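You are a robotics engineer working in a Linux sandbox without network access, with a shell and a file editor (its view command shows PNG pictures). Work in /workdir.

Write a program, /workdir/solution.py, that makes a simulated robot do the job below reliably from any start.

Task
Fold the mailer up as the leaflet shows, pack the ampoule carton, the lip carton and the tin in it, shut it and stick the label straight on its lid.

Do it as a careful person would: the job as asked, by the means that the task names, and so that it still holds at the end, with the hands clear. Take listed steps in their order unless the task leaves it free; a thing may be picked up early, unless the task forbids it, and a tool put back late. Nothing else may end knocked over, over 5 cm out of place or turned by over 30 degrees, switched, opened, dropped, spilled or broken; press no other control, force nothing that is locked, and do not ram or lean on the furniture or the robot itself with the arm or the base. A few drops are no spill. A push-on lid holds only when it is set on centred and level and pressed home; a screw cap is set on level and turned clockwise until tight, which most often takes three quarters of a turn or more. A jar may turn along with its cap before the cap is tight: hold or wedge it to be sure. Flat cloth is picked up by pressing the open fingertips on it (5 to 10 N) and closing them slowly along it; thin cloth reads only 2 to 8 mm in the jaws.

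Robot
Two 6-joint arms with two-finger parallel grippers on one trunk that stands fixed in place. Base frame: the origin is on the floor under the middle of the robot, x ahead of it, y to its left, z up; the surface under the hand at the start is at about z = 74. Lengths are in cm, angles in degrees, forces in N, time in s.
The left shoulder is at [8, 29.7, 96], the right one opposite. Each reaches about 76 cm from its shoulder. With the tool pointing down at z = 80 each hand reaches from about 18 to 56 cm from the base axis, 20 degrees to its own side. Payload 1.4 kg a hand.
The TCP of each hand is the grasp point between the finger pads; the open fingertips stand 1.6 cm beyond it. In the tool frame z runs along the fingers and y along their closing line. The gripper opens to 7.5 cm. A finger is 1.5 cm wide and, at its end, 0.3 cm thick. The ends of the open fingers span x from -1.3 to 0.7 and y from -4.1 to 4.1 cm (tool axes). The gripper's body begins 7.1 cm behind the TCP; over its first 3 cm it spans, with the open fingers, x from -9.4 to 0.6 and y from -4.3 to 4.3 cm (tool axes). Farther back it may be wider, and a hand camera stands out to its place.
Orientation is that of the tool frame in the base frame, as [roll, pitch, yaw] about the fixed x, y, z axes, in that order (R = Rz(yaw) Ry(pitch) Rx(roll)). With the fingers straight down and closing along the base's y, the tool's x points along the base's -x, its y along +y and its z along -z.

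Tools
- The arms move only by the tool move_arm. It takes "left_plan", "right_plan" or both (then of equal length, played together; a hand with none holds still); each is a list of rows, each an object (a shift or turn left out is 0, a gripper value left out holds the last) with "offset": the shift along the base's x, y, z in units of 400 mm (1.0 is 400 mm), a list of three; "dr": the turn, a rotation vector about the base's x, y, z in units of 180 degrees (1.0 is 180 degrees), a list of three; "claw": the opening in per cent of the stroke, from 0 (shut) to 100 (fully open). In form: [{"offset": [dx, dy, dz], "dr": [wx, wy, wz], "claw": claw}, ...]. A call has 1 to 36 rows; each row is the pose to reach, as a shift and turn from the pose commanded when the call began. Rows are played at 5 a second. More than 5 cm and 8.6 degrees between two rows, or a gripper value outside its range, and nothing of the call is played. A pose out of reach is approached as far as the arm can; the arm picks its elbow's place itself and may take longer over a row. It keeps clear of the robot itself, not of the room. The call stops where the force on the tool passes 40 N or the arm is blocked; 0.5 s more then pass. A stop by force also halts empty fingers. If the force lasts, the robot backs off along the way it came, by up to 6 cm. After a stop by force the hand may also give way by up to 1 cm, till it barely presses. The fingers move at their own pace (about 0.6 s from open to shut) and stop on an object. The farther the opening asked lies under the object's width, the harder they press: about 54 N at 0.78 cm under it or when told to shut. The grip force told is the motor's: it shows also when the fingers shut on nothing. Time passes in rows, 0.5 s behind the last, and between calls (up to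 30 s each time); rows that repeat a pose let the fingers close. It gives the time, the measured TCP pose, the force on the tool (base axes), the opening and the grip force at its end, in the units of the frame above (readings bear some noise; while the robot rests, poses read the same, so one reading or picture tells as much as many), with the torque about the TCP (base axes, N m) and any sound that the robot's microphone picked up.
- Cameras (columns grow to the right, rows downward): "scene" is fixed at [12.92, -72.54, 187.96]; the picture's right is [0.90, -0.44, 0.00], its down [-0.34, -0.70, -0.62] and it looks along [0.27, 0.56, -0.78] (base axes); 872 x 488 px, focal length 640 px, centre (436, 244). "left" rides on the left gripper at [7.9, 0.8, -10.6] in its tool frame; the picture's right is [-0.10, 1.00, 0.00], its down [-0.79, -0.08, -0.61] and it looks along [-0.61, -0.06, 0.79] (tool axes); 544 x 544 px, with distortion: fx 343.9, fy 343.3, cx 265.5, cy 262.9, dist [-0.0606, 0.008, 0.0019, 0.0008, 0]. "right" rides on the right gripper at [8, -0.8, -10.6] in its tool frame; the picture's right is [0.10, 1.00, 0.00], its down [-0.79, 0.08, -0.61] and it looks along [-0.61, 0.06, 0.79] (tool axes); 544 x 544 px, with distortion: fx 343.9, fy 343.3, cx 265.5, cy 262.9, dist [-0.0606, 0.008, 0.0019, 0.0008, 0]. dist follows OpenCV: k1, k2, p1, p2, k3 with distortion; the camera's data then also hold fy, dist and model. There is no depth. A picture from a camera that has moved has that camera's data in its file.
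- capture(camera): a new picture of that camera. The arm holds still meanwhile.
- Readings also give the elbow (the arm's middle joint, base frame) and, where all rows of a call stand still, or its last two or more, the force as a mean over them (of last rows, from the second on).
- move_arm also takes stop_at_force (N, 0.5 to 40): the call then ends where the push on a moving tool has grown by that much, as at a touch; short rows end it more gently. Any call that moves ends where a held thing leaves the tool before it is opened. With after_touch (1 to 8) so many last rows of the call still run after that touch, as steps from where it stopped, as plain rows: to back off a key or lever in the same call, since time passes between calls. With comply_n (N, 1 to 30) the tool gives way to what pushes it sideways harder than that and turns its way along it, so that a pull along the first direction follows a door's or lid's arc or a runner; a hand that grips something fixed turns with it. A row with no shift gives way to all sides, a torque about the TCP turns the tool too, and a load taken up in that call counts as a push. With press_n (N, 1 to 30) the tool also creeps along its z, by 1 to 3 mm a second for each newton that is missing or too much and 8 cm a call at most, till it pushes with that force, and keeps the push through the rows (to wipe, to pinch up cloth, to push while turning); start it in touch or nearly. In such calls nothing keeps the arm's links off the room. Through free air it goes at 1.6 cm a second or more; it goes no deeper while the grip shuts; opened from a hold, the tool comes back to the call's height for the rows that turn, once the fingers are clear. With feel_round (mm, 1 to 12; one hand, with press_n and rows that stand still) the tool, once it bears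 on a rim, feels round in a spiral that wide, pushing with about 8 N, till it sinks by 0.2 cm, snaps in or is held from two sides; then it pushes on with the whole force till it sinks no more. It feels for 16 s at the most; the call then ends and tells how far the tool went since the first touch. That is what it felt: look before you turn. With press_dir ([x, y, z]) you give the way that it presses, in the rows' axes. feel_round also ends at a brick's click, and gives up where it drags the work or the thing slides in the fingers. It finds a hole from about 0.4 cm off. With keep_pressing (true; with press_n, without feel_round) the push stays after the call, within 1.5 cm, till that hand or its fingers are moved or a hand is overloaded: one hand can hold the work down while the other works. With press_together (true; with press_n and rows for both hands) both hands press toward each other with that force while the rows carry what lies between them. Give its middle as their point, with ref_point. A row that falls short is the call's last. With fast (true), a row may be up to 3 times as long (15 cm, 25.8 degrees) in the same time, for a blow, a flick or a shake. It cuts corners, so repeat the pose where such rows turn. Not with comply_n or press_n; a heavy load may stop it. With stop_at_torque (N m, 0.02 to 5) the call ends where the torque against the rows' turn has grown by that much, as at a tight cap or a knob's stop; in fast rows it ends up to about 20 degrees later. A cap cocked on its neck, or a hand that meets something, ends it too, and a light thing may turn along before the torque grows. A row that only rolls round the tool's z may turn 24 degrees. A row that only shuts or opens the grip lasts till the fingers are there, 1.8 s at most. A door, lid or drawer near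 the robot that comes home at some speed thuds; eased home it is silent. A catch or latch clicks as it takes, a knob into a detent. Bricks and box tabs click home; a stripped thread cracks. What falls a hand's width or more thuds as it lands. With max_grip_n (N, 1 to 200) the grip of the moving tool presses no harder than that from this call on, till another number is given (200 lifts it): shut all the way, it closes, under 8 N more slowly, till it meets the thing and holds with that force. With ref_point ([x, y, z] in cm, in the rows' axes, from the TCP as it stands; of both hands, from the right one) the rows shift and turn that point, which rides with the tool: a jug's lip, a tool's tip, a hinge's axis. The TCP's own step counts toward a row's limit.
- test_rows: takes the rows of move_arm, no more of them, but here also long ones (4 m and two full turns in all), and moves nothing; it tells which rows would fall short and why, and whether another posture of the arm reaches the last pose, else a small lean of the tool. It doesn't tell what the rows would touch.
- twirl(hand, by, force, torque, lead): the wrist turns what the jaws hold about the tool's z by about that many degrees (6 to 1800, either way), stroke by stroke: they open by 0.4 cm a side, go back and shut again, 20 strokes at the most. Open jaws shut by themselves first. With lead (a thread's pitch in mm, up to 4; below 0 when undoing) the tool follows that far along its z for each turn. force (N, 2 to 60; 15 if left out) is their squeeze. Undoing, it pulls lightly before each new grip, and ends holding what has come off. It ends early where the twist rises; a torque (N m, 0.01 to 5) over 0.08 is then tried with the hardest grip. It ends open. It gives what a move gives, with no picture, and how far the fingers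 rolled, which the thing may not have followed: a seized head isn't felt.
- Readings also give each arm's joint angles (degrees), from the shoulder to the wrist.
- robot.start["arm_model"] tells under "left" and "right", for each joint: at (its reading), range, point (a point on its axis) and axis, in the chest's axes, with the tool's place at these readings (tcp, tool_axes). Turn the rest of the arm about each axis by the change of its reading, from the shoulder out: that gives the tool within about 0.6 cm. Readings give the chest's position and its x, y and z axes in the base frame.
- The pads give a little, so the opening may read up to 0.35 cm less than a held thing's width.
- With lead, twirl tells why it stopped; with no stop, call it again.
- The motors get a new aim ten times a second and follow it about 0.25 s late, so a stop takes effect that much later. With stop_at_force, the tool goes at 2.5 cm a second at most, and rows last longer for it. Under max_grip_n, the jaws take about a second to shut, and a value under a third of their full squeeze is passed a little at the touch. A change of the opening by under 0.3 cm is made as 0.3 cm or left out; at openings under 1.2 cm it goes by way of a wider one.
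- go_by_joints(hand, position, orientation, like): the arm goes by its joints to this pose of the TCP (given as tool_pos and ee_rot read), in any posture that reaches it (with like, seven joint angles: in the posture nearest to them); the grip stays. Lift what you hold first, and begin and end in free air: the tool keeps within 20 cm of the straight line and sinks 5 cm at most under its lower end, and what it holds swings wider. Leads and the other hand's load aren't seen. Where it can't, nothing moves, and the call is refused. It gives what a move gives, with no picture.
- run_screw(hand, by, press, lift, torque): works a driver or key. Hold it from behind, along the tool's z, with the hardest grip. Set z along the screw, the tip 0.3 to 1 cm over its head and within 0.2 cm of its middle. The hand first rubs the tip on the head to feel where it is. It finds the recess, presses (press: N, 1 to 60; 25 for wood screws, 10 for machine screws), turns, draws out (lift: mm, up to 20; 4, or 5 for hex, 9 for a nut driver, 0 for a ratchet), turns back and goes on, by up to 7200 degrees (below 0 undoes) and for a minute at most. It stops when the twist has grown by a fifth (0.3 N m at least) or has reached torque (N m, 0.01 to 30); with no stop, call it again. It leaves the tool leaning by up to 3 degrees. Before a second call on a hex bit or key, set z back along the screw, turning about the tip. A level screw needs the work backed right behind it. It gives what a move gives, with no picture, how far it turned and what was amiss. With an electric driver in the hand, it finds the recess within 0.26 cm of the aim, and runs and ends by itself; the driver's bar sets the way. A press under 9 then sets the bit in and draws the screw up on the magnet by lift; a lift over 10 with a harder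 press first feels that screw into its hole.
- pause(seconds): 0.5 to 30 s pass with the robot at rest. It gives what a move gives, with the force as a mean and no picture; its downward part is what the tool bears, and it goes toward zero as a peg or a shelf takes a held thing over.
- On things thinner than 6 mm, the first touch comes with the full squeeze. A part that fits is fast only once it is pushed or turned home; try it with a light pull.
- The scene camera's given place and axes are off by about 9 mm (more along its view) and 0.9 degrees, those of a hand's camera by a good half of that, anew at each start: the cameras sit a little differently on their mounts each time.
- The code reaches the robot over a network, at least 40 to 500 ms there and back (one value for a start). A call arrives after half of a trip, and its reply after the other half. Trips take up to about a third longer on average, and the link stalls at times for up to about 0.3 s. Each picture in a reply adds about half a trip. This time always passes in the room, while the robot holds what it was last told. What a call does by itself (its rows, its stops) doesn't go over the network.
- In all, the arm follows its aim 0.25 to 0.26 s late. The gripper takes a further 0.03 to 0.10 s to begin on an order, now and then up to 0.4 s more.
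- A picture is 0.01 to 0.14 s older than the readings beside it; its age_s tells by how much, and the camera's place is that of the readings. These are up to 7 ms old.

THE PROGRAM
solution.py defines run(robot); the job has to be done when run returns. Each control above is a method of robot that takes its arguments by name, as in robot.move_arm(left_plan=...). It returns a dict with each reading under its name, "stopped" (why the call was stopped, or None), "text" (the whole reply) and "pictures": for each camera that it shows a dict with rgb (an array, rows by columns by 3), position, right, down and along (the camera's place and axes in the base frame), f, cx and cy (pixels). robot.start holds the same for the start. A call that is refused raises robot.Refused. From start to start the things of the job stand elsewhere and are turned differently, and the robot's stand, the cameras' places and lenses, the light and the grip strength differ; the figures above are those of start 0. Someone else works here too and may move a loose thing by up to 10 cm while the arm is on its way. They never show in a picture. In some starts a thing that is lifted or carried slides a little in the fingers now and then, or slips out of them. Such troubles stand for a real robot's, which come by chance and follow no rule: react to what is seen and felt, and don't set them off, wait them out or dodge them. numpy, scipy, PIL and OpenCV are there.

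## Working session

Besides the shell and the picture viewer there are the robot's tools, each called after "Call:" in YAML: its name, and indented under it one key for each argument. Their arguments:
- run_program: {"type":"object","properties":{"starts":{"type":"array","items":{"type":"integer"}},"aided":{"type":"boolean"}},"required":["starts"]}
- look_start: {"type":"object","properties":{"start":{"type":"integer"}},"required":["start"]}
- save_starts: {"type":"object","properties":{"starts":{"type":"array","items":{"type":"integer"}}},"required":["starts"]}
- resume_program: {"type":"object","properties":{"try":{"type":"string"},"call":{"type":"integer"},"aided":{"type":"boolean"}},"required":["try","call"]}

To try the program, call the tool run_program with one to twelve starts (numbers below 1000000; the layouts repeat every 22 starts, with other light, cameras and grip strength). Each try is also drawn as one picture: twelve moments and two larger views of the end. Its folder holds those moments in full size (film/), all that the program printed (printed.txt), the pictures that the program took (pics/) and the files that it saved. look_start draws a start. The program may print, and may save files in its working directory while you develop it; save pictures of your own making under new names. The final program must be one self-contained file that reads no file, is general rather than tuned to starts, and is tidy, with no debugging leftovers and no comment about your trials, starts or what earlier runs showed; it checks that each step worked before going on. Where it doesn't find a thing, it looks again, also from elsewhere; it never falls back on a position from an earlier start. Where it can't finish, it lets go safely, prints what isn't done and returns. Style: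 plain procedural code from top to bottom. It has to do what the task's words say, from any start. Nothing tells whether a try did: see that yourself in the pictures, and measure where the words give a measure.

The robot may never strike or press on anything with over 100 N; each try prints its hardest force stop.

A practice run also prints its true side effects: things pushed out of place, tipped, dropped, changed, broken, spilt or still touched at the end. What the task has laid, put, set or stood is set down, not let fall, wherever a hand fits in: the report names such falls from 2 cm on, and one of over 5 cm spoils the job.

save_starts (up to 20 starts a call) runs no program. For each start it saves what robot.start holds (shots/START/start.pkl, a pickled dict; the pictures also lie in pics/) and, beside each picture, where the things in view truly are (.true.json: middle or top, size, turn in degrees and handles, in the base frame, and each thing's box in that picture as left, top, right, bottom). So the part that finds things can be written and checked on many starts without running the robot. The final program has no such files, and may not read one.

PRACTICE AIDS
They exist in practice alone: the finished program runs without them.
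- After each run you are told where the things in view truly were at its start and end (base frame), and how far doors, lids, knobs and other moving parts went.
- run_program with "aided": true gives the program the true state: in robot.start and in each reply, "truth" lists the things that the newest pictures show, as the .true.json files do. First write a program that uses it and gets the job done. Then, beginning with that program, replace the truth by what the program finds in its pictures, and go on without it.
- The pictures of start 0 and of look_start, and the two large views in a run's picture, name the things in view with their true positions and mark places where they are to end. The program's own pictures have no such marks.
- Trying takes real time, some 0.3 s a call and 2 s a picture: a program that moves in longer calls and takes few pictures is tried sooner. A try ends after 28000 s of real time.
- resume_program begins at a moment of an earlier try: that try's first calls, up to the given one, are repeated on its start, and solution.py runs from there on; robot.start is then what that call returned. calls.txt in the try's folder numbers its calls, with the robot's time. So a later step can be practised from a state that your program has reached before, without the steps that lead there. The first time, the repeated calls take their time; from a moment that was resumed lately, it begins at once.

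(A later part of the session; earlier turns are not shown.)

```bash
cd /workdir; cat src/45_walls.py src/42_slide.py src/70_run.py; cat dev/t_fw.py
```

```text
# ---------------------------------------------------------------- the back wall and the double side walls

def back_wall_ways(hand, start, end):
    """The fingers take the standing back ear from above and turn with it round the back wall's hinge."""
    def way(angle, gap=0.0, back_off=0.0):
        R = tool(0, max(angle - start, 2 * back_off))
        pinch = np.array([EAR_U + 0.2, FLOOR_V, CARD / 2]) + about(X, angle) @ (0, 4.9, 2.9)
        return at(hand, pinch + (1.2 - back_off) * R[:, 2], R, gap)
    return SimpleNamespace(take=[way(start, 4, 7), way(start, 4, 4), way(start, 4)],
                           carry=[way(angle) for angle in np.linspace(start, end, 9)],
                           back=[way(angle) for angle in np.linspace(end, 0.5 * (end - 5), 4)],
                           leave=[way(0.5 * (end - 5), 4), way(0.5 * (end - 5), 4, 7)])


def back_wall_path(hand):
    return joined(back_wall_ways(hand, min(S.folds['back wall'], 27), 63)) + joined(back_wall_ways(hand, 27, 86))


def raise_back_wall(hand):
    """Raises the back wall in two goes, as the wrist cannot turn far enough in one, and keeps hold of it."""
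    hold_down(OTHER[hand], [(3, -1), (5, -1), (1, -1)], back_wall_path(hand), [{'back wall': angle} for angle in (30, 60, 75, 88)], (0, 0, -8))
    for end in (63, 86)[int(S.folds['back wall'] > 18):]:
        stroke(hand, back_wall_ways(hand, S.folds['back wall'], end).take[:1], cm=2.5)
        look(hand, {'back wall': (S.folds['back wall'],)}, STILL)
        ways = back_wall_ways(hand, S.folds['back wall'], end)
        stroke(hand, ways.take, cm=2)
        pinch(hand, 'back ear', 40)
        stroke(hand, ways.carry, degrees=5)
        if end < 80:
            stroke(hand, ways.back)
            grip(hand, 4)
            stroke(hand, ways.leave, cm=2.5)
        S.folds['back wall'] = end if end > 80 else 26
    let_go(OTHER[hand])


def lift_side_flap(hand):
    S.unsure = side_of(hand)[:3]
    postures = [tool(0, forward, yaw) for yaw in (0, 15) for forward in (5, 12, 18)]
    pry_up(hand, hand + ' inner wall', Flap(np.array([17.5, 0, 0]), X, FLAP_U - 17.5), postures, [(3, 0), (5, 0), (1, 0)])
    stroke(hand, [shifted(S.aim[hand], 5 * Z)], cm=2.5, settle=0)
    let_go(OTHER[hand])


# The hand that rolls a side wall keeps at this place along it, with its fingers tilted forward, clear of the lid's wing.
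ROLL_V, ROLL_TILT = 3.2, 45


def roll_ways(hand, tilt):
    """The shut fingers raise the side flap; then one holds the outer wall while the other leads the inner wall down."""
    flap = Flap(np.array([FLOOR_U, ROLL_V, 0]), X, FLAP_U - FLOOR_U)

    def behind(angle, radius, lean, gap):
        R = tool(lean, np.interp(angle, (25, 72), (tilt, ROLL_TILT)))
        return at(hand, round_hinge(flap, angle, radius, lowest=0.65), R, gap, finger=Z)

    def astride(outer, inner):
        across = np.array(inner) - outer
        R = tool(np.degrees(np.arctan2(across[1], -across[0])), ROLL_TILT)
        return at(hand, ((outer[0] + inner[0]) / 2, ROLL_V, (outer[1] + inner[1]) / 2), R, length(across))
    return SimpleNamespace(
        enter=[behind(25, 18, 45, 0), behind(0, 16, 45, 0), behind(0, 12, 45, 0)],
        carry=[behind(20, 11.3, 50, 0), behind(40, 10.8, 58, 2.5), behind(55, 10.6, 62, 5), behind(72, 10.6, 62, 7.3),
               behind(88, 10.6, 62, 7.3), astride((10.5, 3.6), (7.2, 10.2))],
        roll=[astride((10.45, 3.6), (6.1, 8.8)), astride((10.45, 3.6), (5.7, 7.1)), astride((10.45, 3.6), (6, 5.4)),
              astride((10.45, 3.4), (6.8, 3.7)), seating_way(hand, 3.4), seating_way(hand, 1.5)])


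def seating_way(hand, gap, down=0):
    """The fingers lie astride the double wall, so low down that the palm comes onto its top."""
    return at(hand, (FLOOR_U + 0.1 - max(gap, 0.9) / 2, ROLL_V, 1.4 if down else 2), tool(0, ROLL_TILT), gap, (0, 0, -down))


def roll_strokes(hand):
    return hand, [joined(roll_ways(hand, tilt)) for tilt in (28, 18)]


def plan_roll(hand, other):
    return choose(hand, lambda tilt: joined(roll_ways(hand, tilt)), obstacles(without=side_of(hand)), other, tilt=(28, 24, 20, 15))['tilt']


def roll_side(hand, tilt):
    """The palm presses on the rolled wall while the fingers, squeezing lightly, bring its tabs over the floor's slots."""
    parts = side_of(hand)
    S.unsure = parts[:3] + ['back wall', 'right back ear'] * (hand == 'left')
    travel(hand, roll_ways(hand, tilt).enter[0])
    look(hand)
    ways, clicks = roll_ways(hand, tilt), S.clicks
    stroke(hand, ways.enter, cm=1.8)
    stroke(hand, ways.carry + ways.roll)
    S.folds.update(zip(parts, (48, 35, 55)))
    S.bears_at[hand] = PALM
    for gap, down in ((0, 0), (1.4, 0), (0.92, 0), (0.92, 21), (0.5, 21), (1.4, 21), (0.92, 27), (0.5, 27), (1.4, 27), (0, 8), (1.4, 27)):
        if S.clicks == clicks:
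            stroke(hand, [seating_way(hand, gap, down)], cm=0.7, settle=2)
    stroke(hand, [seating_way(hand, 1.4, 5)])
    S.bears_at[hand] = 0
    if S.clicks == clicks:
        raise Failed(f'the tabs of the {hand} wall did not click home')
    S.folds.update(zip(parts, (90, 90, 90, 90, 90)))
    S.unsure = []


def build_left_wall():
    """The right hand holds the back wall up by its ear until the left side wall holds it."""
    survey()
    make_room(unfit_for_left_wall, strokes=[('right', [back_wall_path('right')]), roll_strokes('left')])
    if edge_height('left inner wall') < RAISED:
        lift_side_flap('left')
    S.unsure = ['back wall', 'right back ear']
    raise_back_wall('right')
    stroke('right', [S.aim['right']._replace(push=-9 * Z)])
    roll_side('left', plan_roll('left', standing('right')))
    stroke('right', [shifted(S.aim['right'], 0)])
    grip('right', 3)
    here = S.aim['right']
    stroke('right', [shifted(here, 3 * Z - 4 * here.R[:, 2]), shifted(here, 8 * Z - 6 * here.R[:, 2])], cm=2)
    release('left', back=8)
    look('right', {'back wall': (87,), 'right back ear': (90,)})


def build_right_wall():
    survey()
    make_room(unfit_for_right_wall, unfit_for_lid, strokes=[roll_strokes('right')])
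    if edge_height('right inner wall') < RAISED:
        lift_side_flap('right')
    tilt = plan_roll('right', None)
    hold_side_wall('left', joined(roll_ways('right', tilt)))
    roll_side('right', tilt)
    release('left')
    release('right', back=8)
    look('right')


def fold_next():
    """Takes the next step of folding the box. Tells whether there was one left."""
    ears = [(hand, end) for end in ('front', 'back') for hand in HANDS[::-1] if S.folds[f'{hand} {end} ear'] < 68 and not latched('left')]
    if S.folds['front wall'] < 74:
        fold_front_wall()
    elif ears:
        (fold_front_ear if ears[0][1] == 'front' else fold_back_ear)(ears[0][0])
    elif not latched('left'):
        build_left_wall()
    elif not latched('right'):
        build_right_wall()
    else:
        return False
    return True


# ---------------------------------------------------------------- holding and sliding the mailer by its walls

def latched(hand):
    """A side wall stays upright only when its tabs are in."""
    return S.folds[hand + ' outer wall'] > 75


def side_of(hand):
    return [f'{hand} {name}' for name in ('outer wall', 'wall top', 'inner wall', 'front ear', 'back ear')]


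def pinch(hand, name, force=200):
    grip(hand, 0, force, wait=0.2)
    if reading(hand).gap < 0.1:
        raise Failed(f'the {hand} hand missed the {name}')


def release(hand, gap=3, back=7):
    stroke(hand, [shifted(S.aim[hand], 0)], settle=0)
    grip(hand, gap)
    stroke(hand, [shifted(S.aim[hand], back * Z)], cm=2.5, settle=0)


def hold_front_wall(hand, avoid):
    """Takes the front wall from above, sets it a little short of upright and presses it on the table."""
    def make(u, lean):
        R = about(X, 4) @ tool(lean, spin=90)
        return [at(hand, (u, -FLOOR_V - 0.25, z), R, gap, (0, 0, -down))
                for z, gap, down in ((10, 4, 0), (7, 4, 0), (4.5, 3, 0), (4.5, 0, 0), (4.5, 0, 14))]
    chosen = choose(hand, make, obstacles(without=['front wall']), swept(OTHER[hand], avoid), u=(3.5, 5, 6.2), lean=(15, 25, 35))
    arrive({hand: make(**chosen)[0], OTHER[hand]: avoid[0]})
    look(hand)
    ways = make(**chosen)
    stroke(hand, ways[:3], cm=2.5)
    pinch(hand, 'front wall')
    stroke(hand, ways[4:])


def hold_side_wall(hand, avoid):
    """Pinches a finished side wall from above and presses it on the table."""
    def make(forward, lean):
        return [at(hand, (FLOOR_U - 0.35, -0.5, z), tool(lean, forward), gap, (0, 0, -down))
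                for z, gap, down in ((10.5, 3.4, 0), (7.5, 3.4, 0), (2.8, 3.4, 0), (2.8, 0, 0), (2.8, 0, 10))]
    chosen = choose(hand, make, obstacles(without=side_of(hand)), swept(OTHER[hand], avoid), forward=(28, 24, 20, 34), lean=(0, 5))
    arrive({hand: make(**chosen)[0], OTHER[hand]: avoid[0]})
    look(hand)
    ways = make(**chosen)
    stroke(hand, ways[:3], cm=2)
    pinch(hand, 'side wall')
    stroke(hand, ways[4:])


def moved(way, pose, target):
    """A waypoint that has gone along with the mailer from one pose to another."""
    turn = about(Z, target[2] - pose[2])
    return Way(placed(target, np.zeros(3)) + turn @ (way.p - placed(pose, np.zeros(3))), turn @ way.R, turn @ way.push, way.gap)


def slide_box(target):
    """Slides the mailer toward the target pose by a wall that stands."""
    hand = 'left' if target[1] + S.mailer[1] > 0 or latched('left') and not latched('right') else 'right'
    (hold_side_wall if latched(hand) else hold_front_wall)(hand, [parked(OTHER[hand], S.aim[OTHER[hand]].gap)])
    held, target = S.aim[hand]._replace(push=-2 * Z), np.r_[target[:2], S.mailer[2] + np.clip(wrap(target[2] - S.mailer[2]), -30, 30)]
    stroke(hand, [held, moved(held, S.mailer, target)])
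    S.mailer = target
    release(hand)
    look(hand)


def make_room(unfit, *later, strokes=()):
    """Unless it lies well enough, slides the mailer to where it suits the next work and, if that can be, the later work.

    Each of the strokes of the next work is a hand and the lists of waypoints that it may choose from.
    """
    frames, cloud, first = panel_frames(S.folds), obstacles(without=NAMES[1:]), S.mailer
    outline = np.vstack([along_outline(panel.outline, 3) @ frames[name][0][:, :2].T + frames[name][1] for name, panel in PANELS.items()])
    poses = np.array([*product(np.arange(BEST_X - 2, BEST_X + 6), np.arange(-21, 25, 1.5), (-110, -100, -90, -80, -70))])

    def rough(pose):
        return (unfit(pose) + 3 * max(1.5 - room_at(placed(pose, outline)).min(), 0) + 0.5 * max(abs(wrap(pose[2] + 90)) - 20, 0)
                + 4 * too_near(pose, S.edge + (0 if latched('right') else 2), (-FLOOR_U, FLOOR_U), -FLOOR_V))

    def hampered(pose):
        return sum(min(trouble(hand, [moved(way, first, pose) for way in ways], cloud, None) for ways in options) for hand, options in strokes)
    for bearable in (3, 6):
        cost = rough(S.mailer) + hampered(S.mailer)
        if cost > bearable:
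            best = cheapest(poses, lambda pose: rough(pose) + min(0.4 * sum(other(pose) for other in later), 4) + askew(pose), hampered, 150)[0]
            if cost > rough(best) + hampered(best) + bearable:
                slide_box(best)


# ---------------------------------------------------------------- the job

def set_up(robot):
    S.robot, S.reply, S.clicks, S.wariness, S.label_laid, S.label_pressed = robot, robot.start, 0, 0.0, False, False
    S.aim, S.lead, S.held, S.places, S.unsure, S.packed = {}, {}, {}, {}, [], []
    S.error, S.mount, S.cast, S.load, S.bears_at = (dict.fromkeys(HANDS, value) for value in (NO_ERROR, np.zeros(3), np.zeros(2), NO_LOAD, 0))
    S.mailer, S.folds, S.clutter = np.zeros(3), dict.fromkeys(NAMES[1:], 0.0), np.zeros((0, 3))
    S.sent, S.doubt = {hand: reading(hand) for hand in HANDS}, first_doubt()
    for hand in HANDS:
        stay(hand)


def back_off():
    """Both hands stop pushing, let go of the mailer and draw back the way that has the most room."""
    gaps = {}
    for hand in HANDS:
        stay(hand)
        gap, S.bears_at[hand] = reading(hand).gap, 0
        if gap < 1 and not isinstance(S.held.get(hand), Hold):
            forget_load(hand)
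        gaps[hand] = 0 if hand in S.held else min(gap + 1.8 * (gap > 0.01), FULL_GAP)
    move({hand: [S.aim[hand]._replace(gap=gaps[hand])] for hand in HANDS}, settle=3, max_grip_n=22 if S.held else 200)
    for hand in sorted(HANDS, key=lambda hand: -S.aim[hand].p[2]):
        here, cloud, other = S.aim[hand], obstacles(), standing(OTHER[hand])

        def crowding(shift):
            arm = swept(hand, [here, shifted(here, shift)])
            return (np.maximum(2 - room_for(arm, cloud, other), 0) ** 2).mean() + 9 * max(-limit_margin(arm.q), 0)
        if here.p[2] < TABLE + 18:
            shifts = [up * Z - back * here.R[:, 2] for up, back in ((9, 0), (5, 5), (2, 9), (0, 10), (5, 0))]
            move({hand: [shifted(here, min(shifts, key=crowding))]}, cm=1.5)


def see_through(take_step, look_first, most_failures):
    """Takes steps until none is left. After one that fails, the hands let go and the table is looked over anew."""
    failures, upset = 0, False
    for _ in range(18 + most_failures):
        try:
            if upset:
                back_off()
            if upset or look_first:
                survey()
            S.unsure, upset, look_first = [], False, False
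            if not take_step():
                return
        except (Failed, S.robot.Refused) as failure:
            failures, upset = failures + 1, True
            if failures > most_failures:
                raise Failed(failure)
            print(f'Trying again, as {failure}.')
    raise Failed('it took too many steps')


STAGES = [('folding the mailer', fold_next, True, 8), ('packing', pack_next, True, 8),
          ('shutting the lid', shut_next, False, 4), ('sticking the label on', label_next, False, 4)]


def run(robot):
    set_up(robot)
    for number, (_, *stage) in enumerate(STAGES):
        try:
            see_through(*stage)
        except Failed as failure:
            print(f'Stopped, as {failure}. Not done: {", ".join(what for what, *_ in STAGES[number:])}.')
            break
    try:
        back_off()
        arrive({hand: parked(hand, S.aim[hand].gap) for hand in HANDS})
    except (Failed, robot.Refused) as failure:
        print(f'The hands could not be drawn right back, as {failure}.')
def run(robot):
    set_up(robot); survey()
    S.clutter = np.zeros((0, 3)); S.places = {}
    for pose, u in (([38.5, 3, -90], 2.4), ([38.5, -7, -90], -6), ([38, -12, -90], -6), ([42, -7, -90], -6)):
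        S.mailer = np.array(pose, float)
        cloud = obstacles(without=['front wall', 'left front ear', 'right front ear'])
        for name, path in (('all', joined(front_wall_pry_ways(u))), ('wide', joined(front_wall_pry_ways(u, WIDE_ROCKING))), ('lift', front_wall_pry_ways(u).lift), ('fold', joined(front_wall_fold_ways(-3.6 if u < 0 else 6.9, 28, 18)))):
            row = '%s u %4.1f %s ' % (pose, u, name)
            other, cl = swept('right', path), obstacles(sweeps=[{'front wall': 75}])
            for side, v in ((2.4, 4.7), (2.4, 3.7), (2.4, 2.7), (3.6, 3.7), (3.6, 2.7)):
                def make(lean, forward, turn):
                    R = tool(lean, forward, *turn)
                    return [at('left', (-u + side, v, z + CARD + dip(R)), R, push=share * np.array((0, -4, -22))) for z, share in ((-0.1, 0), (-0.1, 1))]
                c = _choose('left', make, cl, other, lean=(30, 40, 48, 55), forward=(0, -10, -20, -30), turn=((0, 0), (0, 45), (0, 90), (-25, 0), (25, 90)))
                arm = swept('left', make(**c))
                d = length(arm.centres[:, :, None, None] - other.centres.transpose(1, 0, 2)[None, None]) - arm.radii[:, None, None] - other.radii[:, None]
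                k = np.unravel_index(d.argmin(), d.shape)
                row += '| %.0f %d,%d,%s %.1f b%d-%d s%.0f ' % (trouble('left', make(**c), cl, other), c['lean'], c['forward'], c['turn'], d.min(), k[1], k[2], arm.strain)
            log(row.replace(', ', ','))
    log(np.c_[np.arange(len(ARM_BALLS)), ARM_BALLS][[3,4,5,10,11,12,13,14,15,17,18,19,20,21,22,23,24,25,28,29,32,33,34,35,37,38]].round(0).astype(int).tolist())
```

```bash
cd /workdir; cat src/35_look.py src/50_pack.py
```

```text
# ---------------------------------------------------------------- following the mailer

# What is estimated together: the errors of both arms and the mailer's pose. S.doubt is its covariance.
PARTS = {'left': slice(0, 12), 'right': slice(12, 24), 'mailer': slice(24, 27)}
ARM_SPREAD = np.array([0.8, 0.8, 1.2, 3.5, 2, 3.5, 1.1, 0.8, 0.5, 0.6, 0.7, 0.4])
POSTURE_SPREAD = np.array([0.1, 0.1, 0.1, 0.22, 0.22, 0.22, 0, 0, 0])
STILL, NUDGED, MOVED = (0.12, 0.12, 0.3), (1, 1, 4), (8, 8, 25)


def picture(hand):
    return view_of(hand, S.robot.capture(camera=hand)['pictures'][hand])


def bearing(hand, read):
    """How the error of fingertips that read like this, and the mailer's pose, depend on what is estimated."""
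    q, tips = joints_of(hand, [read]), as_true(hand, read)
    p, R = tip_poses(hand, q + 0.01 * np.eye(6), S.error[hand])
    slopes = np.zeros((9, 27))
    slopes[:6, PARTS[hand]] = np.c_[np.c_[p - tips.p, turn_between(tips.R, R)].T / 0.01, np.eye(6)]
    slopes[6:, PARTS['mailer']] = np.eye(3)
    return slopes


def first_doubt():
    """The joints may be off by degrees, but the resting fingertips only by millimetres."""
    doubt = np.diag(np.r_[ARM_SPREAD, ARM_SPREAD, MOVED] ** 2)
    slopes = np.vstack([bearing(hand, reading(hand))[:3] for hand in HANDS])
    return doubt - doubt @ slopes.T @ np.linalg.solve(slopes @ doubt @ slopes.T + 0.35 ** 2 * np.eye(6), slopes @ doubt)


def best_fit(view, poses, guesses, spread):
    """Fits the mailer from each of these poses, and then from each guess at a fold."""
    place_camera(view)
    fit = SimpleNamespace(view=view, slopes=bearing(view.hand, view.read[view.hand]), all_doubt=S.doubt + np.diag(np.r_[np.zeros(24), spread] ** 2))
    fit.prior = fit.slopes @ fit.all_doubt @ fit.slopes.T + np.diag(POSTURE_SPREAD ** 2)
    doubt = np.diag(np.r_[np.zeros(9), [14 if name in guesses else 3 for name in NAMES[1:]]] ** 2)
    doubt[:9, :9] = fit.prior

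    def tried(pose, folds, **options):
        result = fitted(view, np.r_[np.zeros(6), pose, [folds[name] for name in NAMES[1:]]], doubt, **options)
        return result.merit, pose, folds, result
    folds = {**S.folds, **{name: angles[0] for name, angles in guesses.items()}}
    if len(poses) > 3:
        rough = sorted((tried(pose, folds, scales=(45, 32, 22, 14, 9)) for pose in poses), key=lambda t: -t[0])
        poses = [result.state[6:9] for *_, result in rough[:3]]
    best = max((tried(pose, folds) for pose in poses), key=lambda t: t[0])
    for name, angles in guesses.items():
        rival = max([best] + [tried(best[1], {**best[2], name: angle}) for angle in angles[1:]], key=lambda t: t[0])
        best = rival if rival[0] > best[0] + 0.012 else best
    vars(fit).update(vars(best[3]), pose=best[1], guessed=list(guesses))
    return fit


def learn(fit):
    """Takes a fit over into the estimates, if it explains its picture."""
    if fit.stray > 0.2 or fit.share < (0.3 if fit.stray > 0.05 else 0.15):
        return False
    gain = fit.all_doubt @ fit.slopes.T @ np.linalg.inv(fit.prior)
    change = gain @ (fit.state[:9] - np.r_[np.zeros(6), fit.pose])
    S.doubt = fit.all_doubt - gain @ (fit.prior - fit.doubt[:9, :9]) @ gain.T
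    S.mailer = np.r_[fit.state[6:8], wrap(fit.state[8] + 90) - 90]
    for hand in HANDS:
        aim = as_read(hand, S.aim[hand])
        S.error[hand] = S.error[hand] + change[PARTS[hand]]
        S.aim[hand] = as_true(hand, aim)
    for name, angle, variance in zip(NAMES[1:], fit.state[9:], np.diag(fit.doubt)[9:]):
        if name in fit.guessed or variance < 2:
            S.folds[name] = angle
    place_camera(fit.view)
    return True


def look(hand, guesses=None, spread=NUDGED):
    """Takes a picture and brings the mailer's pose and folds up to date.

    Guesses are angles that folds may have; the first holds unless the picture speaks for another.
    """
    view = picture(hand)
    if not learn(best_fit(view, [S.mailer], guesses or {}, spread)):
        raise Failed('the mailer is not as expected')
    return view


# ---------------------------------------------------------------- finding the other things

# Length, width and height, in the order of packing.
GOODS = {'ampoule carton': (11.5, 5.2, 1.6), 'lip carton': (8.5, 4.6, 1.6), 'tin': (5.6, 5.6, 1.7)}
TRAY_FLOOR = 0.4
LABEL_HALF = np.array([3.0, 4.0])


def block(long, wide, low, high):
    return np.array([*product((-long / 2, long / 2), (-wide / 2, wide / 2), (low, high))])


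LABEL_CORNERS = block(*2 * LABEL_HALF, -0.005, 0.005)


def patches(mask, least=150, thinnest=1):
    """The outlines of the patches in a mask, largest first."""
    mask = cv2.morphologyEx(cv2.morphologyEx(mask.astype(np.uint8), cv2.MORPH_OPEN, disc(1)), cv2.MORPH_CLOSE, disc(4))
    cv2.drawContours(mask, cv2.findContours(mask, cv2.RETR_EXTERNAL, cv2.CHAIN_APPROX_NONE)[0], -1, 1, cv2.FILLED)
    contours = cv2.findContours(cv2.morphologyEx(mask, cv2.MORPH_OPEN, disc(thinnest)), cv2.RETR_EXTERNAL, cv2.CHAIN_APPROX_NONE)[0]
    return [c[:, 0].astype(float) for c in sorted(contours, key=cv2.contourArea, reverse=True) if cv2.contourArea(c) > least]


def outside_of(corners, pixels):
    """How many pixels each of these lies outside the convex hull of the corners."""
    hull = corners[cv2.convexHull(np.float32(corners), returnPoints=False)[:, 0]]
    normals = (np.roll(hull, -1, 0) - hull)[:, ::-1] * (1, -1)
    normals /= np.maximum(length(normals), 1e-9)[:, None]
    return (pixels @ normals.T - (hull * normals).sum(1)).max(1) + 0.5


def own_outline(view, patch):
    """The points of a patch's outline that may be a convex body's own, and not those of print, glare or what hides it."""
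    return patch[(outside_of(patch, patch) > -2) & in_sight(view, patch)]


def misses_of(view, corners, pixels):
    """How many pixels each of these lies off a convex body's outline. The body's sides may be too dark to tell."""
    shown = projected(view, view.eye, corners)[0]
    return np.maximum(outside_of(shown, pixels), 0) + np.minimum(outside_of(shown[1::2], pixels), 0)


def fitted_body(view, corners, patch):
    """The pose on the table of a convex body with this outline, and the share of a whole outline that bears it out.

    The corners are listed in pairs: one of the underside, and the one above it.
    """
    pixels, place = own_outline(view, patch), on_level(view, patch.mean(0)[None], corners[1, 2])[0]
    if len(pixels) < 30:
        return None, 0
    slack = max(2.2, 0.2 * view.f / length(place - view.eye[0]))

    def misses(pose):
        return misses_of(view, placed(pose, corners), pixels) * 2.2 / slack
    fits = [least_squares(misses, (*place[:2], yaw), x_scale=(1, 1, 10), loss='soft_l1', max_nfev=20) for yaw in (0, 45, 90, 135)]
    pose = least_squares(misses, min(fits, key=lambda fit: fit.cost).x, x_scale=(1, 1, 10), loss='cauchy', max_nfev=20).x
    whole = cv2.arcLength(cv2.convexHull(np.float32(projected(view, view.eye, placed(pose, corners))[0])), True)
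    return pose, ((abs(misses(pose)) < 2.2).sum() - (misses(pose) > 5).sum()) / (0.9 * whole)


def find_label(views):
    """The label is a white rectangle at the feeder's height, with the dark feeder round it. It faces the robot."""
    found = [(0.35, None)]
    inside, around = ([(u, v, FEEDER_TOP) for u, v in spots] for spots in (product((-2, 0, 2), (0, 2, 3)), product((-4.3, 4.3), (1, 3, 5.5))))
    for view in views:
        for patch in patches(view.colours['white'], 600, 6)[:8]:
            pose, share = fitted_body(view, LABEL_CORNERS + FEEDER_TOP * Z, patch)
            if share > 0.35:
                pose[2] = wrap(pose[2] + 90, 180) - 90
                light, dark = (np.median(at_pixels(view.bright, projected(view, view.eye, placed(pose, spots))[0])) for spots in (inside, around))
                if dark < 0.6 * light:
                    found.append((share, pose))
    pose = max(found, key=lambda pair: pair[0])[1]
    if pose is not None:
        S.places.update(label=pose, feeder=np.r_[placed(pose, (0, 4.3, 0))[:2], pose[2]])
    return pose is not None


def body_of(name, level):
    long, wide, high = GOODS[name]
    if long > wide:
        return block(long, wide, level, level + high)
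    return np.array([(*np.multiply(cos_sin(angle), wide / 2), z) for angle in range(0, 360, 15) for z in (level, level + high)])


def find_good(views, name, level=TRAY_FLOOR):
    """The pose of one of the goods, told by its colour, or None. Glare may part it in two."""
    found = [(None, 0.4)]
    for view in views:
        parts = patches(view.colours[name])[:2]
        found += [fitted_body(view, body_of(name, level), patch) for patch in parts + [np.vstack(parts) for _ in parts[1:]]]
    return max(found, key=lambda pair: pair[1])[0]


# ---------------------------------------------------------------- looking over the table

# The table as a grid of square centimetres.
TABLE_CELLS = np.stack(np.meshgrid(np.arange(10, 100), np.arange(-70, 70), [TABLE]), -1)[:, :, 0]
# Where the hands look from: place of the right hand, and its lean, forward tilt, yaw and spin.
LOOKOUTS = [((33, -33, 26), (0, 6, 0, 0)), ((32, -15, 26), (15, 5, 10, 0)), ((36, -15, 22), (15, 0, 0, 90))]
FURTHER_LOOKOUTS = [((36, -46, 26), (0, 12, 0, 0)), ((36, -22, 30), (-15, 22, 0, 0))]


def map_table(views):
    """Finds the table's front edge, the places where something stands on it, and the room round them."""
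    cells = TABLE_CELLS.reshape(-1, 3)
    free, taken = np.zeros((2, len(cells)))
    for view in views:
        pixels, depth = projected(view, view.eye, cells)
        seen = in_sight(view, pixels) & (depth > 5)
        axes, _, seen_from = posed(np.r_[np.zeros(6), S.mailer, [S.folds[name] for name in NAMES[1:]]], view.eye[0])
        hidden = np.isfinite(first_hit(axes, seen_from, cells - view.eye[0]))
        wood = at_pixels(view.colours['wood'], pixels)
        free += seen & wood
        taken += seen & ~wood & ~hidden
    free, taken = (image.reshape(TABLE_CELLS.shape[:2]) for image in (free, taken))
    ahead = TABLE_CELLS[0, :, 0]
    bare = (free > 3 * taken)[25:-25].sum(0) > 0.6 * (free + taken > 0)[25:-25].sum(0) + 5
    S.edge = ahead[bare.argmax()]
    clutter = cv2.morphologyEx(np.uint8((taken > 4 * free) & (ahead > S.edge + 1)), cv2.MORPH_OPEN, np.ones((3, 3), np.uint8))
    S.clutter = TABLE_CELLS[clutter > 0]
    S.room = cv2.distanceTransform(1 - clutter, cv2.DIST_L2, 5) - cv2.distanceTransform(clutter, cv2.DIST_L2, 5) - 0.5 + clutter


def room_at(points):
    return at_pixels(S.room, points[:, :2] - TABLE_CELLS[0, 0, :2])


def search_poses(view):
    """Poses round the middle of the card in a picture, in all turns."""
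    height = mailer_points(S.folds)[:, 2].mean() - TABLE
    points = on_level(view, view.grid[view.on_card], height)
    middle = np.average(points, 0, length(points - view.eye[0]) ** 3)
    own = (mailer_points(S.folds).mean(0) - placed(S.mailer, np.zeros(3))) @ about(Z, S.mailer[2])
    return [np.r_[(middle - about(Z, yaw) @ own)[:2], yaw] for yaw in range(0, 360, 15)]


def look_from(lookouts):
    views = []
    for (x, y, z), posture in lookouts:
        arrive({hand: at(hand, (-y, x, z), tool(*posture), FULL_GAP * (hand not in S.held), pose=(0, 0, -90)) for hand in HANDS})
        views += [picture(hand) for hand in HANDS]
    return views


def find_mailer(views, unsure=()):
    """Searches these views for the mailer, and for the angles of the folds that are unsure. Tells whether it was found."""
    found = False
    for view in sorted(views, key=lambda view: -len(view.edges)):
        place_camera(view)
        if len(view.edges) > 150:
            guesses = {name: (S.folds[name], *range(-30 if 'ear' in name else 0, 121, 30)) for name in unsure}
            fit = best_fit(view, [S.mailer], guesses, STILL if found else MOVED)
            if not found and fit.merit < 0.55:
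                fit = max(fit, best_fit(view, search_poses(view), guesses, MOVED), key=lambda fit: fit.merit)
            found |= learn(fit)
    return found


def survey():
    """Looks over the table from several places. This also tells how far the hands and their cameras are off."""
    S.views = []
    for lookouts in (LOOKOUTS, FURTHER_LOOKOUTS):
        S.views += look_from(lookouts)
        for hand in HANDS:
            if not S.mount[hand].any():
                errors = [error for error in (mount_error(view) for view in S.views if view.hand == hand) if error is not None]
                S.mount[hand] = np.median(errors, 0) if errors else S.mount[hand]
        found = find_mailer(S.views, S.unsure)
        for view in S.views:
            place_camera(view)
        if found and (find_label([view for view in S.views if view.hand == 'right']) or 'label' in S.places):
            return map_table(S.views)
    raise Failed('the label is not to be seen' if found else 'the mailer is not to be seen')


# ---------------------------------------------------------------- packing

STACK_V = 0.7


def stack_height():
    return CARD + sum(GOODS[name][2] for name in S.packed)


def inside_by(name, pose):
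    """By how much one of the goods keeps within the room that the lid's flaps leave in the box."""
    u, v, _ = ((placed(pose, body_of(name, 0)) - placed(S.mailer, np.zeros(3))) @ about(Z, S.mailer[2])).T
    return min(8.6 - abs(u).max(), v.min() + 4.4, 5.9 - v.max())


def sighting(views, name):
    """Where these views show one of the goods, in the box or outside it: its pose and the height of its underside; or None."""
    for bottom in (stack_height(), TRAY_FLOOR):
        pose = find_good(views, name, bottom)
        if pose is not None and (inside_by(name, pose) > -3) == (bottom != TRAY_FLOOR):
            return pose, bottom
    return None


def search_for(name):
    seen = sighting(S.views, name)
    if not seen:
        arrive({'left': at('left', (4, -1, 17), tool(12, 0, 0, 90), FULL_GAP), 'right': parked('right', FULL_GAP)})
        seen = sighting([look('left')], name) or sighting(look_from(LOOKOUTS + FURTHER_LOOKOUTS), name)
    if not seen:
        raise Failed(f'the {name} is not to be seen')
    return seen


def on_thing(hand, pose, bottom, hold, tilt, gap, up=0.0, down=0.0):
    """A waypoint with the fingers across a thing's width. The hold is the hand's lean and its place along the thing."""
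    R = about(X, tilt) @ tool(hold[0], spin=90)
    place = (hold[1], -0.6 * up * np.tan(np.radians(tilt)), bottom + 0.3 + dip(R) + 2.4 * abs(R[2, 1]) + up)
    return at(hand, place, R, gap, (0, 0, -down), pose=pose)


def taking_ways(hand, name, pose, bottom, hold, turn, tilt):
    wide = min(GOODS[name][1] + 1.8, FULL_GAP)
    return [on_thing(hand, pose + (0, 0, turn), bottom, hold, tilt, gap, up)
            for gap, up in ((wide, 8), (wide, 2.2), (wide, 0), (0, 0), (0, 8.5))]


def laying_ways(hand, name, hold, turn, tilt):
    width, level = GOODS[name][1], stack_height()
    pose = np.array([*placed(S.mailer, (0, STACK_V, 0))[:2], S.mailer[2] + turn])
    return [on_thing(hand, pose, level, hold, tilt, gap, up, down) for gap, up, down in
            ((width, 9 - level, 0), (width, 1.2, 0), (width, -0.15, 2), (width + 0.8, 0, 0), (width + 0.8, 9.5 - level, 0))]


def plan_laying(hand, name, hold):
    """The least trouble that laying a thing in the box can be with this hold, and the turn and tilt for that."""
    long, wide = GOODS[name][:2]
    turns = (0, -10, 10, 180, 170, 190) if long > wide else (90, 270, 0, 180, 45, 315)
    cloud, other = obstacles(without=['clutter']), swept(OTHER[hand], [parked(OTHER[hand], FULL_GAP)])
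    return min((trouble(hand, laying_ways(hand, name, hold, turn, tilt), cloud, other) + 0.2 * abs(tilt) + 0.25 * abs(wrap(turn, 45)), turn, tilt)
               for turn, tilt in product(turns, (0, 6, -6, 12, -12)))


def plan_taking(name, pose, bottom):
    """The hand, the hold, and the turn and tilt for taking a thing, that are the least trouble from here into the box."""
    long, wide = GOODS[name][:2]
    cloud, options = obstacles(without=['clutter']), []
    for hand, hold in product(HANDS, product((25, 35, 45, 15, 0), {0, 0.33 * (long - wide)})):
        if hand == 'left' or min(options)[0] > 25:
            take = min((trouble(hand, taking_ways(hand, name, pose, bottom, hold, turn, tilt), cloud, None) + 0.6 * abs(tilt), turn, tilt)
                       for turn, tilt in product(range(0, 360, 180 if long > wide else 30), (0, 7, -7)))
            if take[0] < 1000:
                take = (take[0] + plan_laying(hand, name, hold)[0] + 0.5 * hold[1] + 0.02 * abs(hold[0] - 25), *take[1:])
            options.append((take[0], hand, hold, *take[1:]))
    if min(options)[0] >= 1000:
        raise Failed(f'the {name} is out of reach')
    return min(options)[1:]


def take_good(name, pose, bottom):
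    """Looks at the thing again from right above it, as it may have been moved, and picks it up."""
    long, wide = GOODS[name][:2]
    for _ in range(3):
        hand, hold, turn, tilt = plan_taking(name, pose, bottom)
        arrive({hand: taking_ways(hand, name, pose, bottom, hold, turn, tilt)[0], OTHER[hand]: parked(OTHER[hand], FULL_GAP)})
        seen = sighting([picture(hand)], name)
        if not seen:
            raise Failed(f'the {name} is no longer where it was')
        change, bottom = np.r_[seen[0][:2] - pose[:2], wrap(seen[0][2] - pose[2], 180) * (long > wide)], seen[1]
        pose = pose + change
        if (abs(change) < (2, 2, 8)).all():
            break
    ways = taking_ways(hand, name, pose, bottom, hold, turn, tilt)
    stroke(hand, ways[:2], cm=2.5, settle=0)
    stroke(hand, ways[2:3], cm=0.8)
    grip(hand, 0, force=22, wait=0.6)
    if abs(reading(hand).gap - wide) > 0.7:
        raise Failed(f'the {hand} hand missed the {name}')
    S.held[hand] = hold
    S.load[hand] = np.c_[np.outer(np.linspace(-1, 1, 3) * (long - wide) / 2 - hold[1], about(Y, hold[0])[:, 0]), np.full(3, wide / 2)]
    stroke(hand, ways[4:], cm=2, carrying=True)


def lay_good(hand, name):
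    hold = S.held[hand]
    turn, tilt = plan_laying(hand, name, hold)[1:]
    travel(hand, laying_ways(hand, name, hold, turn, tilt)[0]._replace(gap=0), carrying=True)
    look(hand)
    ways = laying_ways(hand, name, hold, turn, tilt)
    stroke(hand, [way._replace(gap=0) for way in ways[:2]], cm=2, carrying=True)
    stroke(hand, [ways[2]._replace(gap=0)], cm=0.5, settle=2, carrying=True)
    forget_load(hand)
    grip(hand, ways[3].gap)
    stroke(hand, ways[3:], cm=2)
    return look(hand)


def pack_next():
    """Lays the next of the goods on the stack in the box. Tells whether there was one left."""
    if len(S.packed) == len(GOODS):
        return False
    name = list(GOODS)[len(S.packed)]
    if not S.held:
        seen = search_for(name)
        if inside_by(name, seen[0]) > 0:
            S.packed.append(name)
            return True
        if not S.packed:
            make_room(unfit_for_lid)
        take_good(name, *seen)
    seen = sighting([lay_good(next(iter(S.held)), name)], name)
    if not seen or inside_by(name, seen[0]) < 0:
        raise Failed(f'the {name} is not seen to lie well in the box')
    S.packed.append(name)
    return True
```

```bash
cd /workdir; ls runs | tail -14; grep -E '^==|PRINT|  drag|BAD|END' runs/078_start5/log.txt | head -40 | cut -c1-220; cat dev/all.py; grep -n "seating_way\|def grip\|latched" dev/aid.py
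```

```text
076_start11
077_start21
078_start1
078_start10
078_start11
078_start12
078_start14
078_start15
078_start2
078_start4
078_start5
078_start6
078_start7
078_start8
   fit l BAD sh 0.38 st 0.34 n294 cam 0.0 0.2 M 44.2 -6.9 -65 (d -0.3 -0.8 0.2)
== 020_fold_front_wall t=34.1
  drag [ 44.16  -6.96 -64.97] -> [ 42.  -7. -90.] room [5.5 4.5 4.5 4.5 4.5]
  drag [ 40.75  -7.08 -87.96] -> [ 42.  -7. -90.] room [4.5 4.5 4.5 4.5 4.5]
  drag [ 40.34  -8.05 -89.53] -> [ 42.  -7. -90.] room [5.5 5.5 5.5 5.5 4.5]
  drag [ 40.42  -8.28 -90.4 ] -> [ 42.  -7. -90.] room [6.5 5.5 5.5 5.5 4.5]
  drag [ 39.67  -8.37 -90.43] -> [ 42.  -7. -90.] room [6.5 5.5 5.5 5.5 4.5]
PRINT Trying again, as a hand was stopped on its way.
== 108_fold_front_wall t=154.2
  drag [ 40.64  -7.68 -89.69] -> [ 42.  -7. -90.] room [5.29 5.29 5.29 4.89 4.5 ]
  drag [ 40.86  -7.75 -90.3 ] -> [ 42.  -7. -90.] room [5.29 5.29 5.29 4.89 4.5 ]
PRINT Trying again, as a hand was stopped on its way.
== 177_fold_front_wall t=273.1
  drag [ 43.21  -7.   -79.5 ] -> [ 42.  -7. -90.] room [4.5  4.5  4.5  3.89 3.89]
== 208_fold_front_ear_right t=337.7
== 233_fold_front_ear_left t=371.6
== 258_fold_back_ear_right t=403.4
== 275_fold_back_ear_left t=438.6
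== 292_build_left_wall t=469.8
== 375_build_right_wall t=617.1
   fit l BAD sh 0.08 st 0.96 n227 cam 0.0 0.0 M 38.1 -9.9 -93 (d -0.5 -0.7 -0.6)
   fit r BAD sh 0.09 st 0.34 n666 cam 0.0 0.0 M 38.8 2.6 -83 (d 0.2 -0.3 -1.8)
PRINT Trying again, as the mailer is not as expected.
== 437_build_right_wall t=728.8
   fit r BAD sh 0.20 st 0.12 n633 cam 0.0 0.0 M 38.2 4.5 -79 (d 0.1 0.4 0.7) rwT:20/2
PRINT Stopped, as the mailer is not as expected. Not done: folding the mailer, packing, shutting the lid, sticking the label on.
END 789.8 38.2,4.3,-80 t0 lbe:90 lfe:90 liw:93 low:90 lwT:86 riw:10 rwT:2 {'ampoule carton': ([59.2, 28.7, 75.2], -88.0), 'lip carton': ([41.2, 28.7, 75.2], -88.0), 'tin': ([48.5, 28.7, 75.2], -90.0), 'label': ([51.3, -4
_run = run
def run(robot):
    global STAGES
    if RESUME:
        _begin = globals()['set_up']
        def resumed(robot):
            _begin(robot)
            STAGES[0] = (*STAGES[0][:2], False, 8)
        globals()['set_up'] = resumed
    STAGES = [(*s[:3], min(s[3], FAILS)) for s in STAGES]
    try: _run(robot); log('END', S.reply['time_s'], angles(S.reply), {k: (T[k]['centre'], T[k]['yaw']) for k in (*GOODS, 'label') if k in T})
    except Stop: log('STOPPED')
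FAILS = 3
150:    _seat = seating_way
151:    def seating_way(hand, gap, down=0):
158:    def grip(hand, gap, force=200, wait=0):
```

```bash
cd /workdir; sed -n 140,175p dev/aid.py; grep -n "hold_down(" src/*.py | cut -c1-200; grep -n "latched(" src/*.py | cut -c1-60; cat src/44_ears.py | sed -n 1,90p
```

```text
STOP = None
for n in 'fold_front_wall fold_front_ear lift_side_flap fold_back_ear build_left_wall build_right_wall slide_box take_good lay_good fold_lid_flaps shut_lid take_label lay_label press_label lay_straight'.split(): globals()[n] = tracked(globals()[n])
if DRY:
    def look(hand, guesses=None, spread=None):
        S.robot.looks.append(0); S.folds.update({n: a[0 if n in LID_PARTS else -1] for n, a in (guesses or {}).items()}); return SimpleNamespace(colours={'white': 0}) if S.label_laid else 'look'
    def picture(hand): S.robot.looks.append(0)
    def find_mailer(views, unsure=()): return True
    def tip_on_mailer(hand): return (S.aim[hand].p - placed(S.mailer, np.zeros(3))) @ about(Z, S.mailer[2]) * (OUTWARD[hand], 1, 1)
    def true_up(hand): pass
    def pinch(hand, name, force=200): grip(hand, 0, force)
    _seat = seating_way
    def seating_way(hand, gap, down=0):
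        S.clicks += down > 20; return _seat(hand, gap, down)
    def sighting(views, name): return (np.array([*placed(S.mailer, (0, STACK_V, 0))[:2], S.mailer[2]]), 1) if views == ['look'] else (pose_of(T[name]) + (0, 0, 90 * (name[0] == 'a')), TRAY_FLOOR)
    def find_label(views): return True
    def label_in_hand(view, hold): return hold
    def patches(*a): return []
    _grip, _pf = grip, pinch_fold
    def grip(hand, gap, force=200, wait=0):
        _grip(hand, gap, force, wait)
        if force == 22: S.reply[hand + '_finger_gap'] = 5
    def pinch_fold(hand, ways, pressed=0):
        _pf(hand, ways, pressed); S.reply[hand + '_finger_gap'] = 0.5
    def survey():
        look_from(LOOKOUTS); S.views = []
        if hasattr(S, 'room'): return
        S.mailer = pose_of(T['mailer']); S.mailer[2] = wrap(S.mailer[2] + 90) - 90; L = S.places['label'] = pose_of(T['label']); S.places['feeder'] = np.r_[placed(L, (0, 4.3, 0))[:2], L[2]]; S.edge = L[0] - 24
        tray = pose_of(T['goods tray']) if 'goods tray' in T else np.array([T['tin']['centre'][0] + 2.5, T['tin']['centre'][1], T['tin']['yaw']])
        cl = np.zeros(TABLE_CELLS.shape[:2], np.uint8)
        for pose, size in ((tray, (13.5, 30.5)), (S.places['feeder'], (12.5, 15)), (np.array([S.edge + 70, S.mailer[1], -90]), (36, 38))):
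            cl |= (abs((TABLE_CELLS - placed(pose, np.zeros(3))) @ about(Z, pose[2]))[..., :2] < np.array(size) / 2).all(-1)
        S.clutter = TABLE_CELLS[cl > 0]; S.room = cv2.distanceTransform(1 - cl, cv2.DIST_L2, 5) - cv2.distanceTransform(cl, cv2.DIST_L2, 5) - 0.5 + cl
BASE, VERBOSE, RESUME = 0, 1, None
src/40_fold.py:158:def hold_down(hand, places, avoid, sweeps=(), push=(0, 0, -21)):
src/40_fold.py:226:    hold_down(OTHER[hand], hold_places, [*joined(pry_ways(hand, flap, R)), *then], sweeps)
src/40_fold.py:305:    hold_down('left', [(-u + side, v) for side, v in ((0, 3.8), (1.2, 4.7), (2.4, 4.7))], path, [{'front wall': 90}], (0, -4, -22))
src/45_walls.py:23:    hold_down(OTHER[hand], [(3, -1), (5, -1), (1, -1)], back_wall_path(hand), [{'back wall': angle} for angle in (30, 60, 75, 88)], (0, 0, -8))
src/42_slide.py:5:def latched(hand):
src/42_slide.py:63:    hand = 'left' if target[1] + S.mailer
src/42_slide.py:64:    (hold_side_wall if latched(hand) else
src/42_slide.py:83:                + 4 * too_near(pose, S.ed
src/45_walls.py:139:    ears = [(hand, end) for end in ('fro
src/45_walls.py:144:    elif not latched('left'):
src/45_walls.py:146:    elif not latched('right'):


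# ---------------------------------------------------------------- folding flaps that stand

def lead_round(hand, ways):
    """Goes along waypoints whose push is a mere direction, never far ahead of the flap, with the force that it is felt to need.

    The hand that holds the mailer pushes against it.
    """
    def finger(way):
        return way.p + np.sign(ways[0].R[:, 1] @ ways[0].push) * way.gap / 2 * way.R[:, 1]
    holder, force, left = S.aim[OTHER[hand]], 0.0, ways
    for _ in range(22):
        push = force * left[0].push
        together({hand: [left[:4][-1]._replace(push=push)],
                  OTHER[hand]: [holder._replace(push=holder.push - 0.8 * push * (1, 1, 0))]}, 1.5)
        here = finger(as_true(hand, reading(hand)))
        left = list(dropwhile(lambda way: (here - finger(way)) @ way.push > 0, ways))
        if len(left) < 3:
            return
        force = np.clip(felt(hand) @ left[0].push, 0, 12)


def pinch_fold_ways(hand, hinge, runs, toward, R, radius, start, end=140, depth=0.0):
    """One open finger leads a standing flap round its hinge. Both then press it flat at this depth from the hinge, if any."""
    def way(angle, push=0.0, behind=0.5, room=1.0, radius=radius):
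        (c, s), radius = cos_sin(angle), min(radius, np.interp(angle, (30, 90), (radius, 4.2)))
        height = radius * s - behind * c
        gap = (max(height, 0.6) if angle < 90 else height) + room
        return at(hand, hinge + runs * (radius * c + behind * s) + toward * height, R, gap, push * (toward * c - runs * s), toward)

    def off(near):
        return shifted(near, -6.5 * near.R[:, 2])
    first = min(start, 20) - 20
    entry = way(first, behind=1.3, room=2.2)
    parts = SimpleNamespace(enter=[off(entry), entry], carry=[way(angle, 1) for angle in np.arange(end, first + 15, -4)[::-1]])
    if depth:
        parts.close = [way(145, room=0.15)]
        parts.shut = [at(hand, hinge - depth * runs + 0.15 * toward, R)]
        parts.leave = [way(150, room=0.3, radius=depth + 0.5), way(130, radius=depth + 0.8), way(110), way(90, behind=1.0)]
    else:
        parts.close = [way(100)]
        parts.leave = [way(80), way(55, behind=1.0)]
    parts.leave.append(off(parts.leave[-1]))
    return parts


def pinch_fold(hand, ways, pressed=0.0):
    holder = S.aim[OTHER[hand]]
    stroke(hand, ways.enter, cm=2.5, settle=0)
    lead_round(hand, ways.carry)
    together({hand: ways.close, OTHER[hand]: [holder]})
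    if pressed:
        stroke(hand, ways.shut, settle=round(5 * pressed), max_grip_n=40)


def fold_front_ear(hand):
    make_room(unfit_for_front_ears, unfit_for_back_ears, unfit_for_left_wall)
    name = hand + ' front ear'

    def make(lean, forward):
        hinge = np.array([EAR_U + 0.3, -FLOOR_V - 0.15, 2.6])
        return pinch_fold_ways(hand, hinge, X, Y, tool(lean, forward, spin=90), 3.6, min(S.folds[name], -20), depth=2.7)
    chosen = choose(hand, lambda **choice: joined(make(**choice)), obstacles(without=[name, 'front wall']), None,
                    lean=(28, 20, 12), forward=(6, 0))
    S.unsure = [name, 'front wall']
    hold_front_wall(OTHER[hand], joined(make(**chosen)))
    look(hand)
    ways = make(**chosen)
    pinch_fold(hand, ways, pressed=1.0)
    stroke(hand, ways.leave, max_grip_n=200)
    look(hand, {name: (-30, 10, 50, 92)})
    release(OTHER[hand])


def fold_back_ear(hand):
    """The ear is folded flat on the lying back wall, so that it springs back to upright."""
    make_room(unfit_for_back_ears, unfit_for_left_wall)
    name, flap = hand + ' back ear', Flap(np.array([EAR_U, 8.5, 0]), X, 5.1)
    postures = [tool(0, forward, yaw) for yaw in (0, 15, 25) for forward in (8, 15, 22)]
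    chosen = choose(hand, lambda **choice: joined(scoop_ways(hand, flap, **choice)), obstacles(without=[name]), None,
                    R=postures, leans=[(45, 45), (35, 40), (25, 35)])
    S.unsure = [name]
    pry_up(hand, name, flap, postures, [(3, 4), (5, 3.5)], joined(scoop_ways(hand, flap, **chosen)), [{name: 90}, {name: 130}])
    ways = scoop_ways(hand, flap, **chosen)
    stroke(hand, ways.enter[:1], cm=3, settle=0)
    stroke(hand, ways.enter[1:] + ways.carry, settle=8)
    stroke(hand, ways.leave, cm=1.8)
    look(hand, {name: (20, 55, 96)})
    let_go(OTHER[hand])
```

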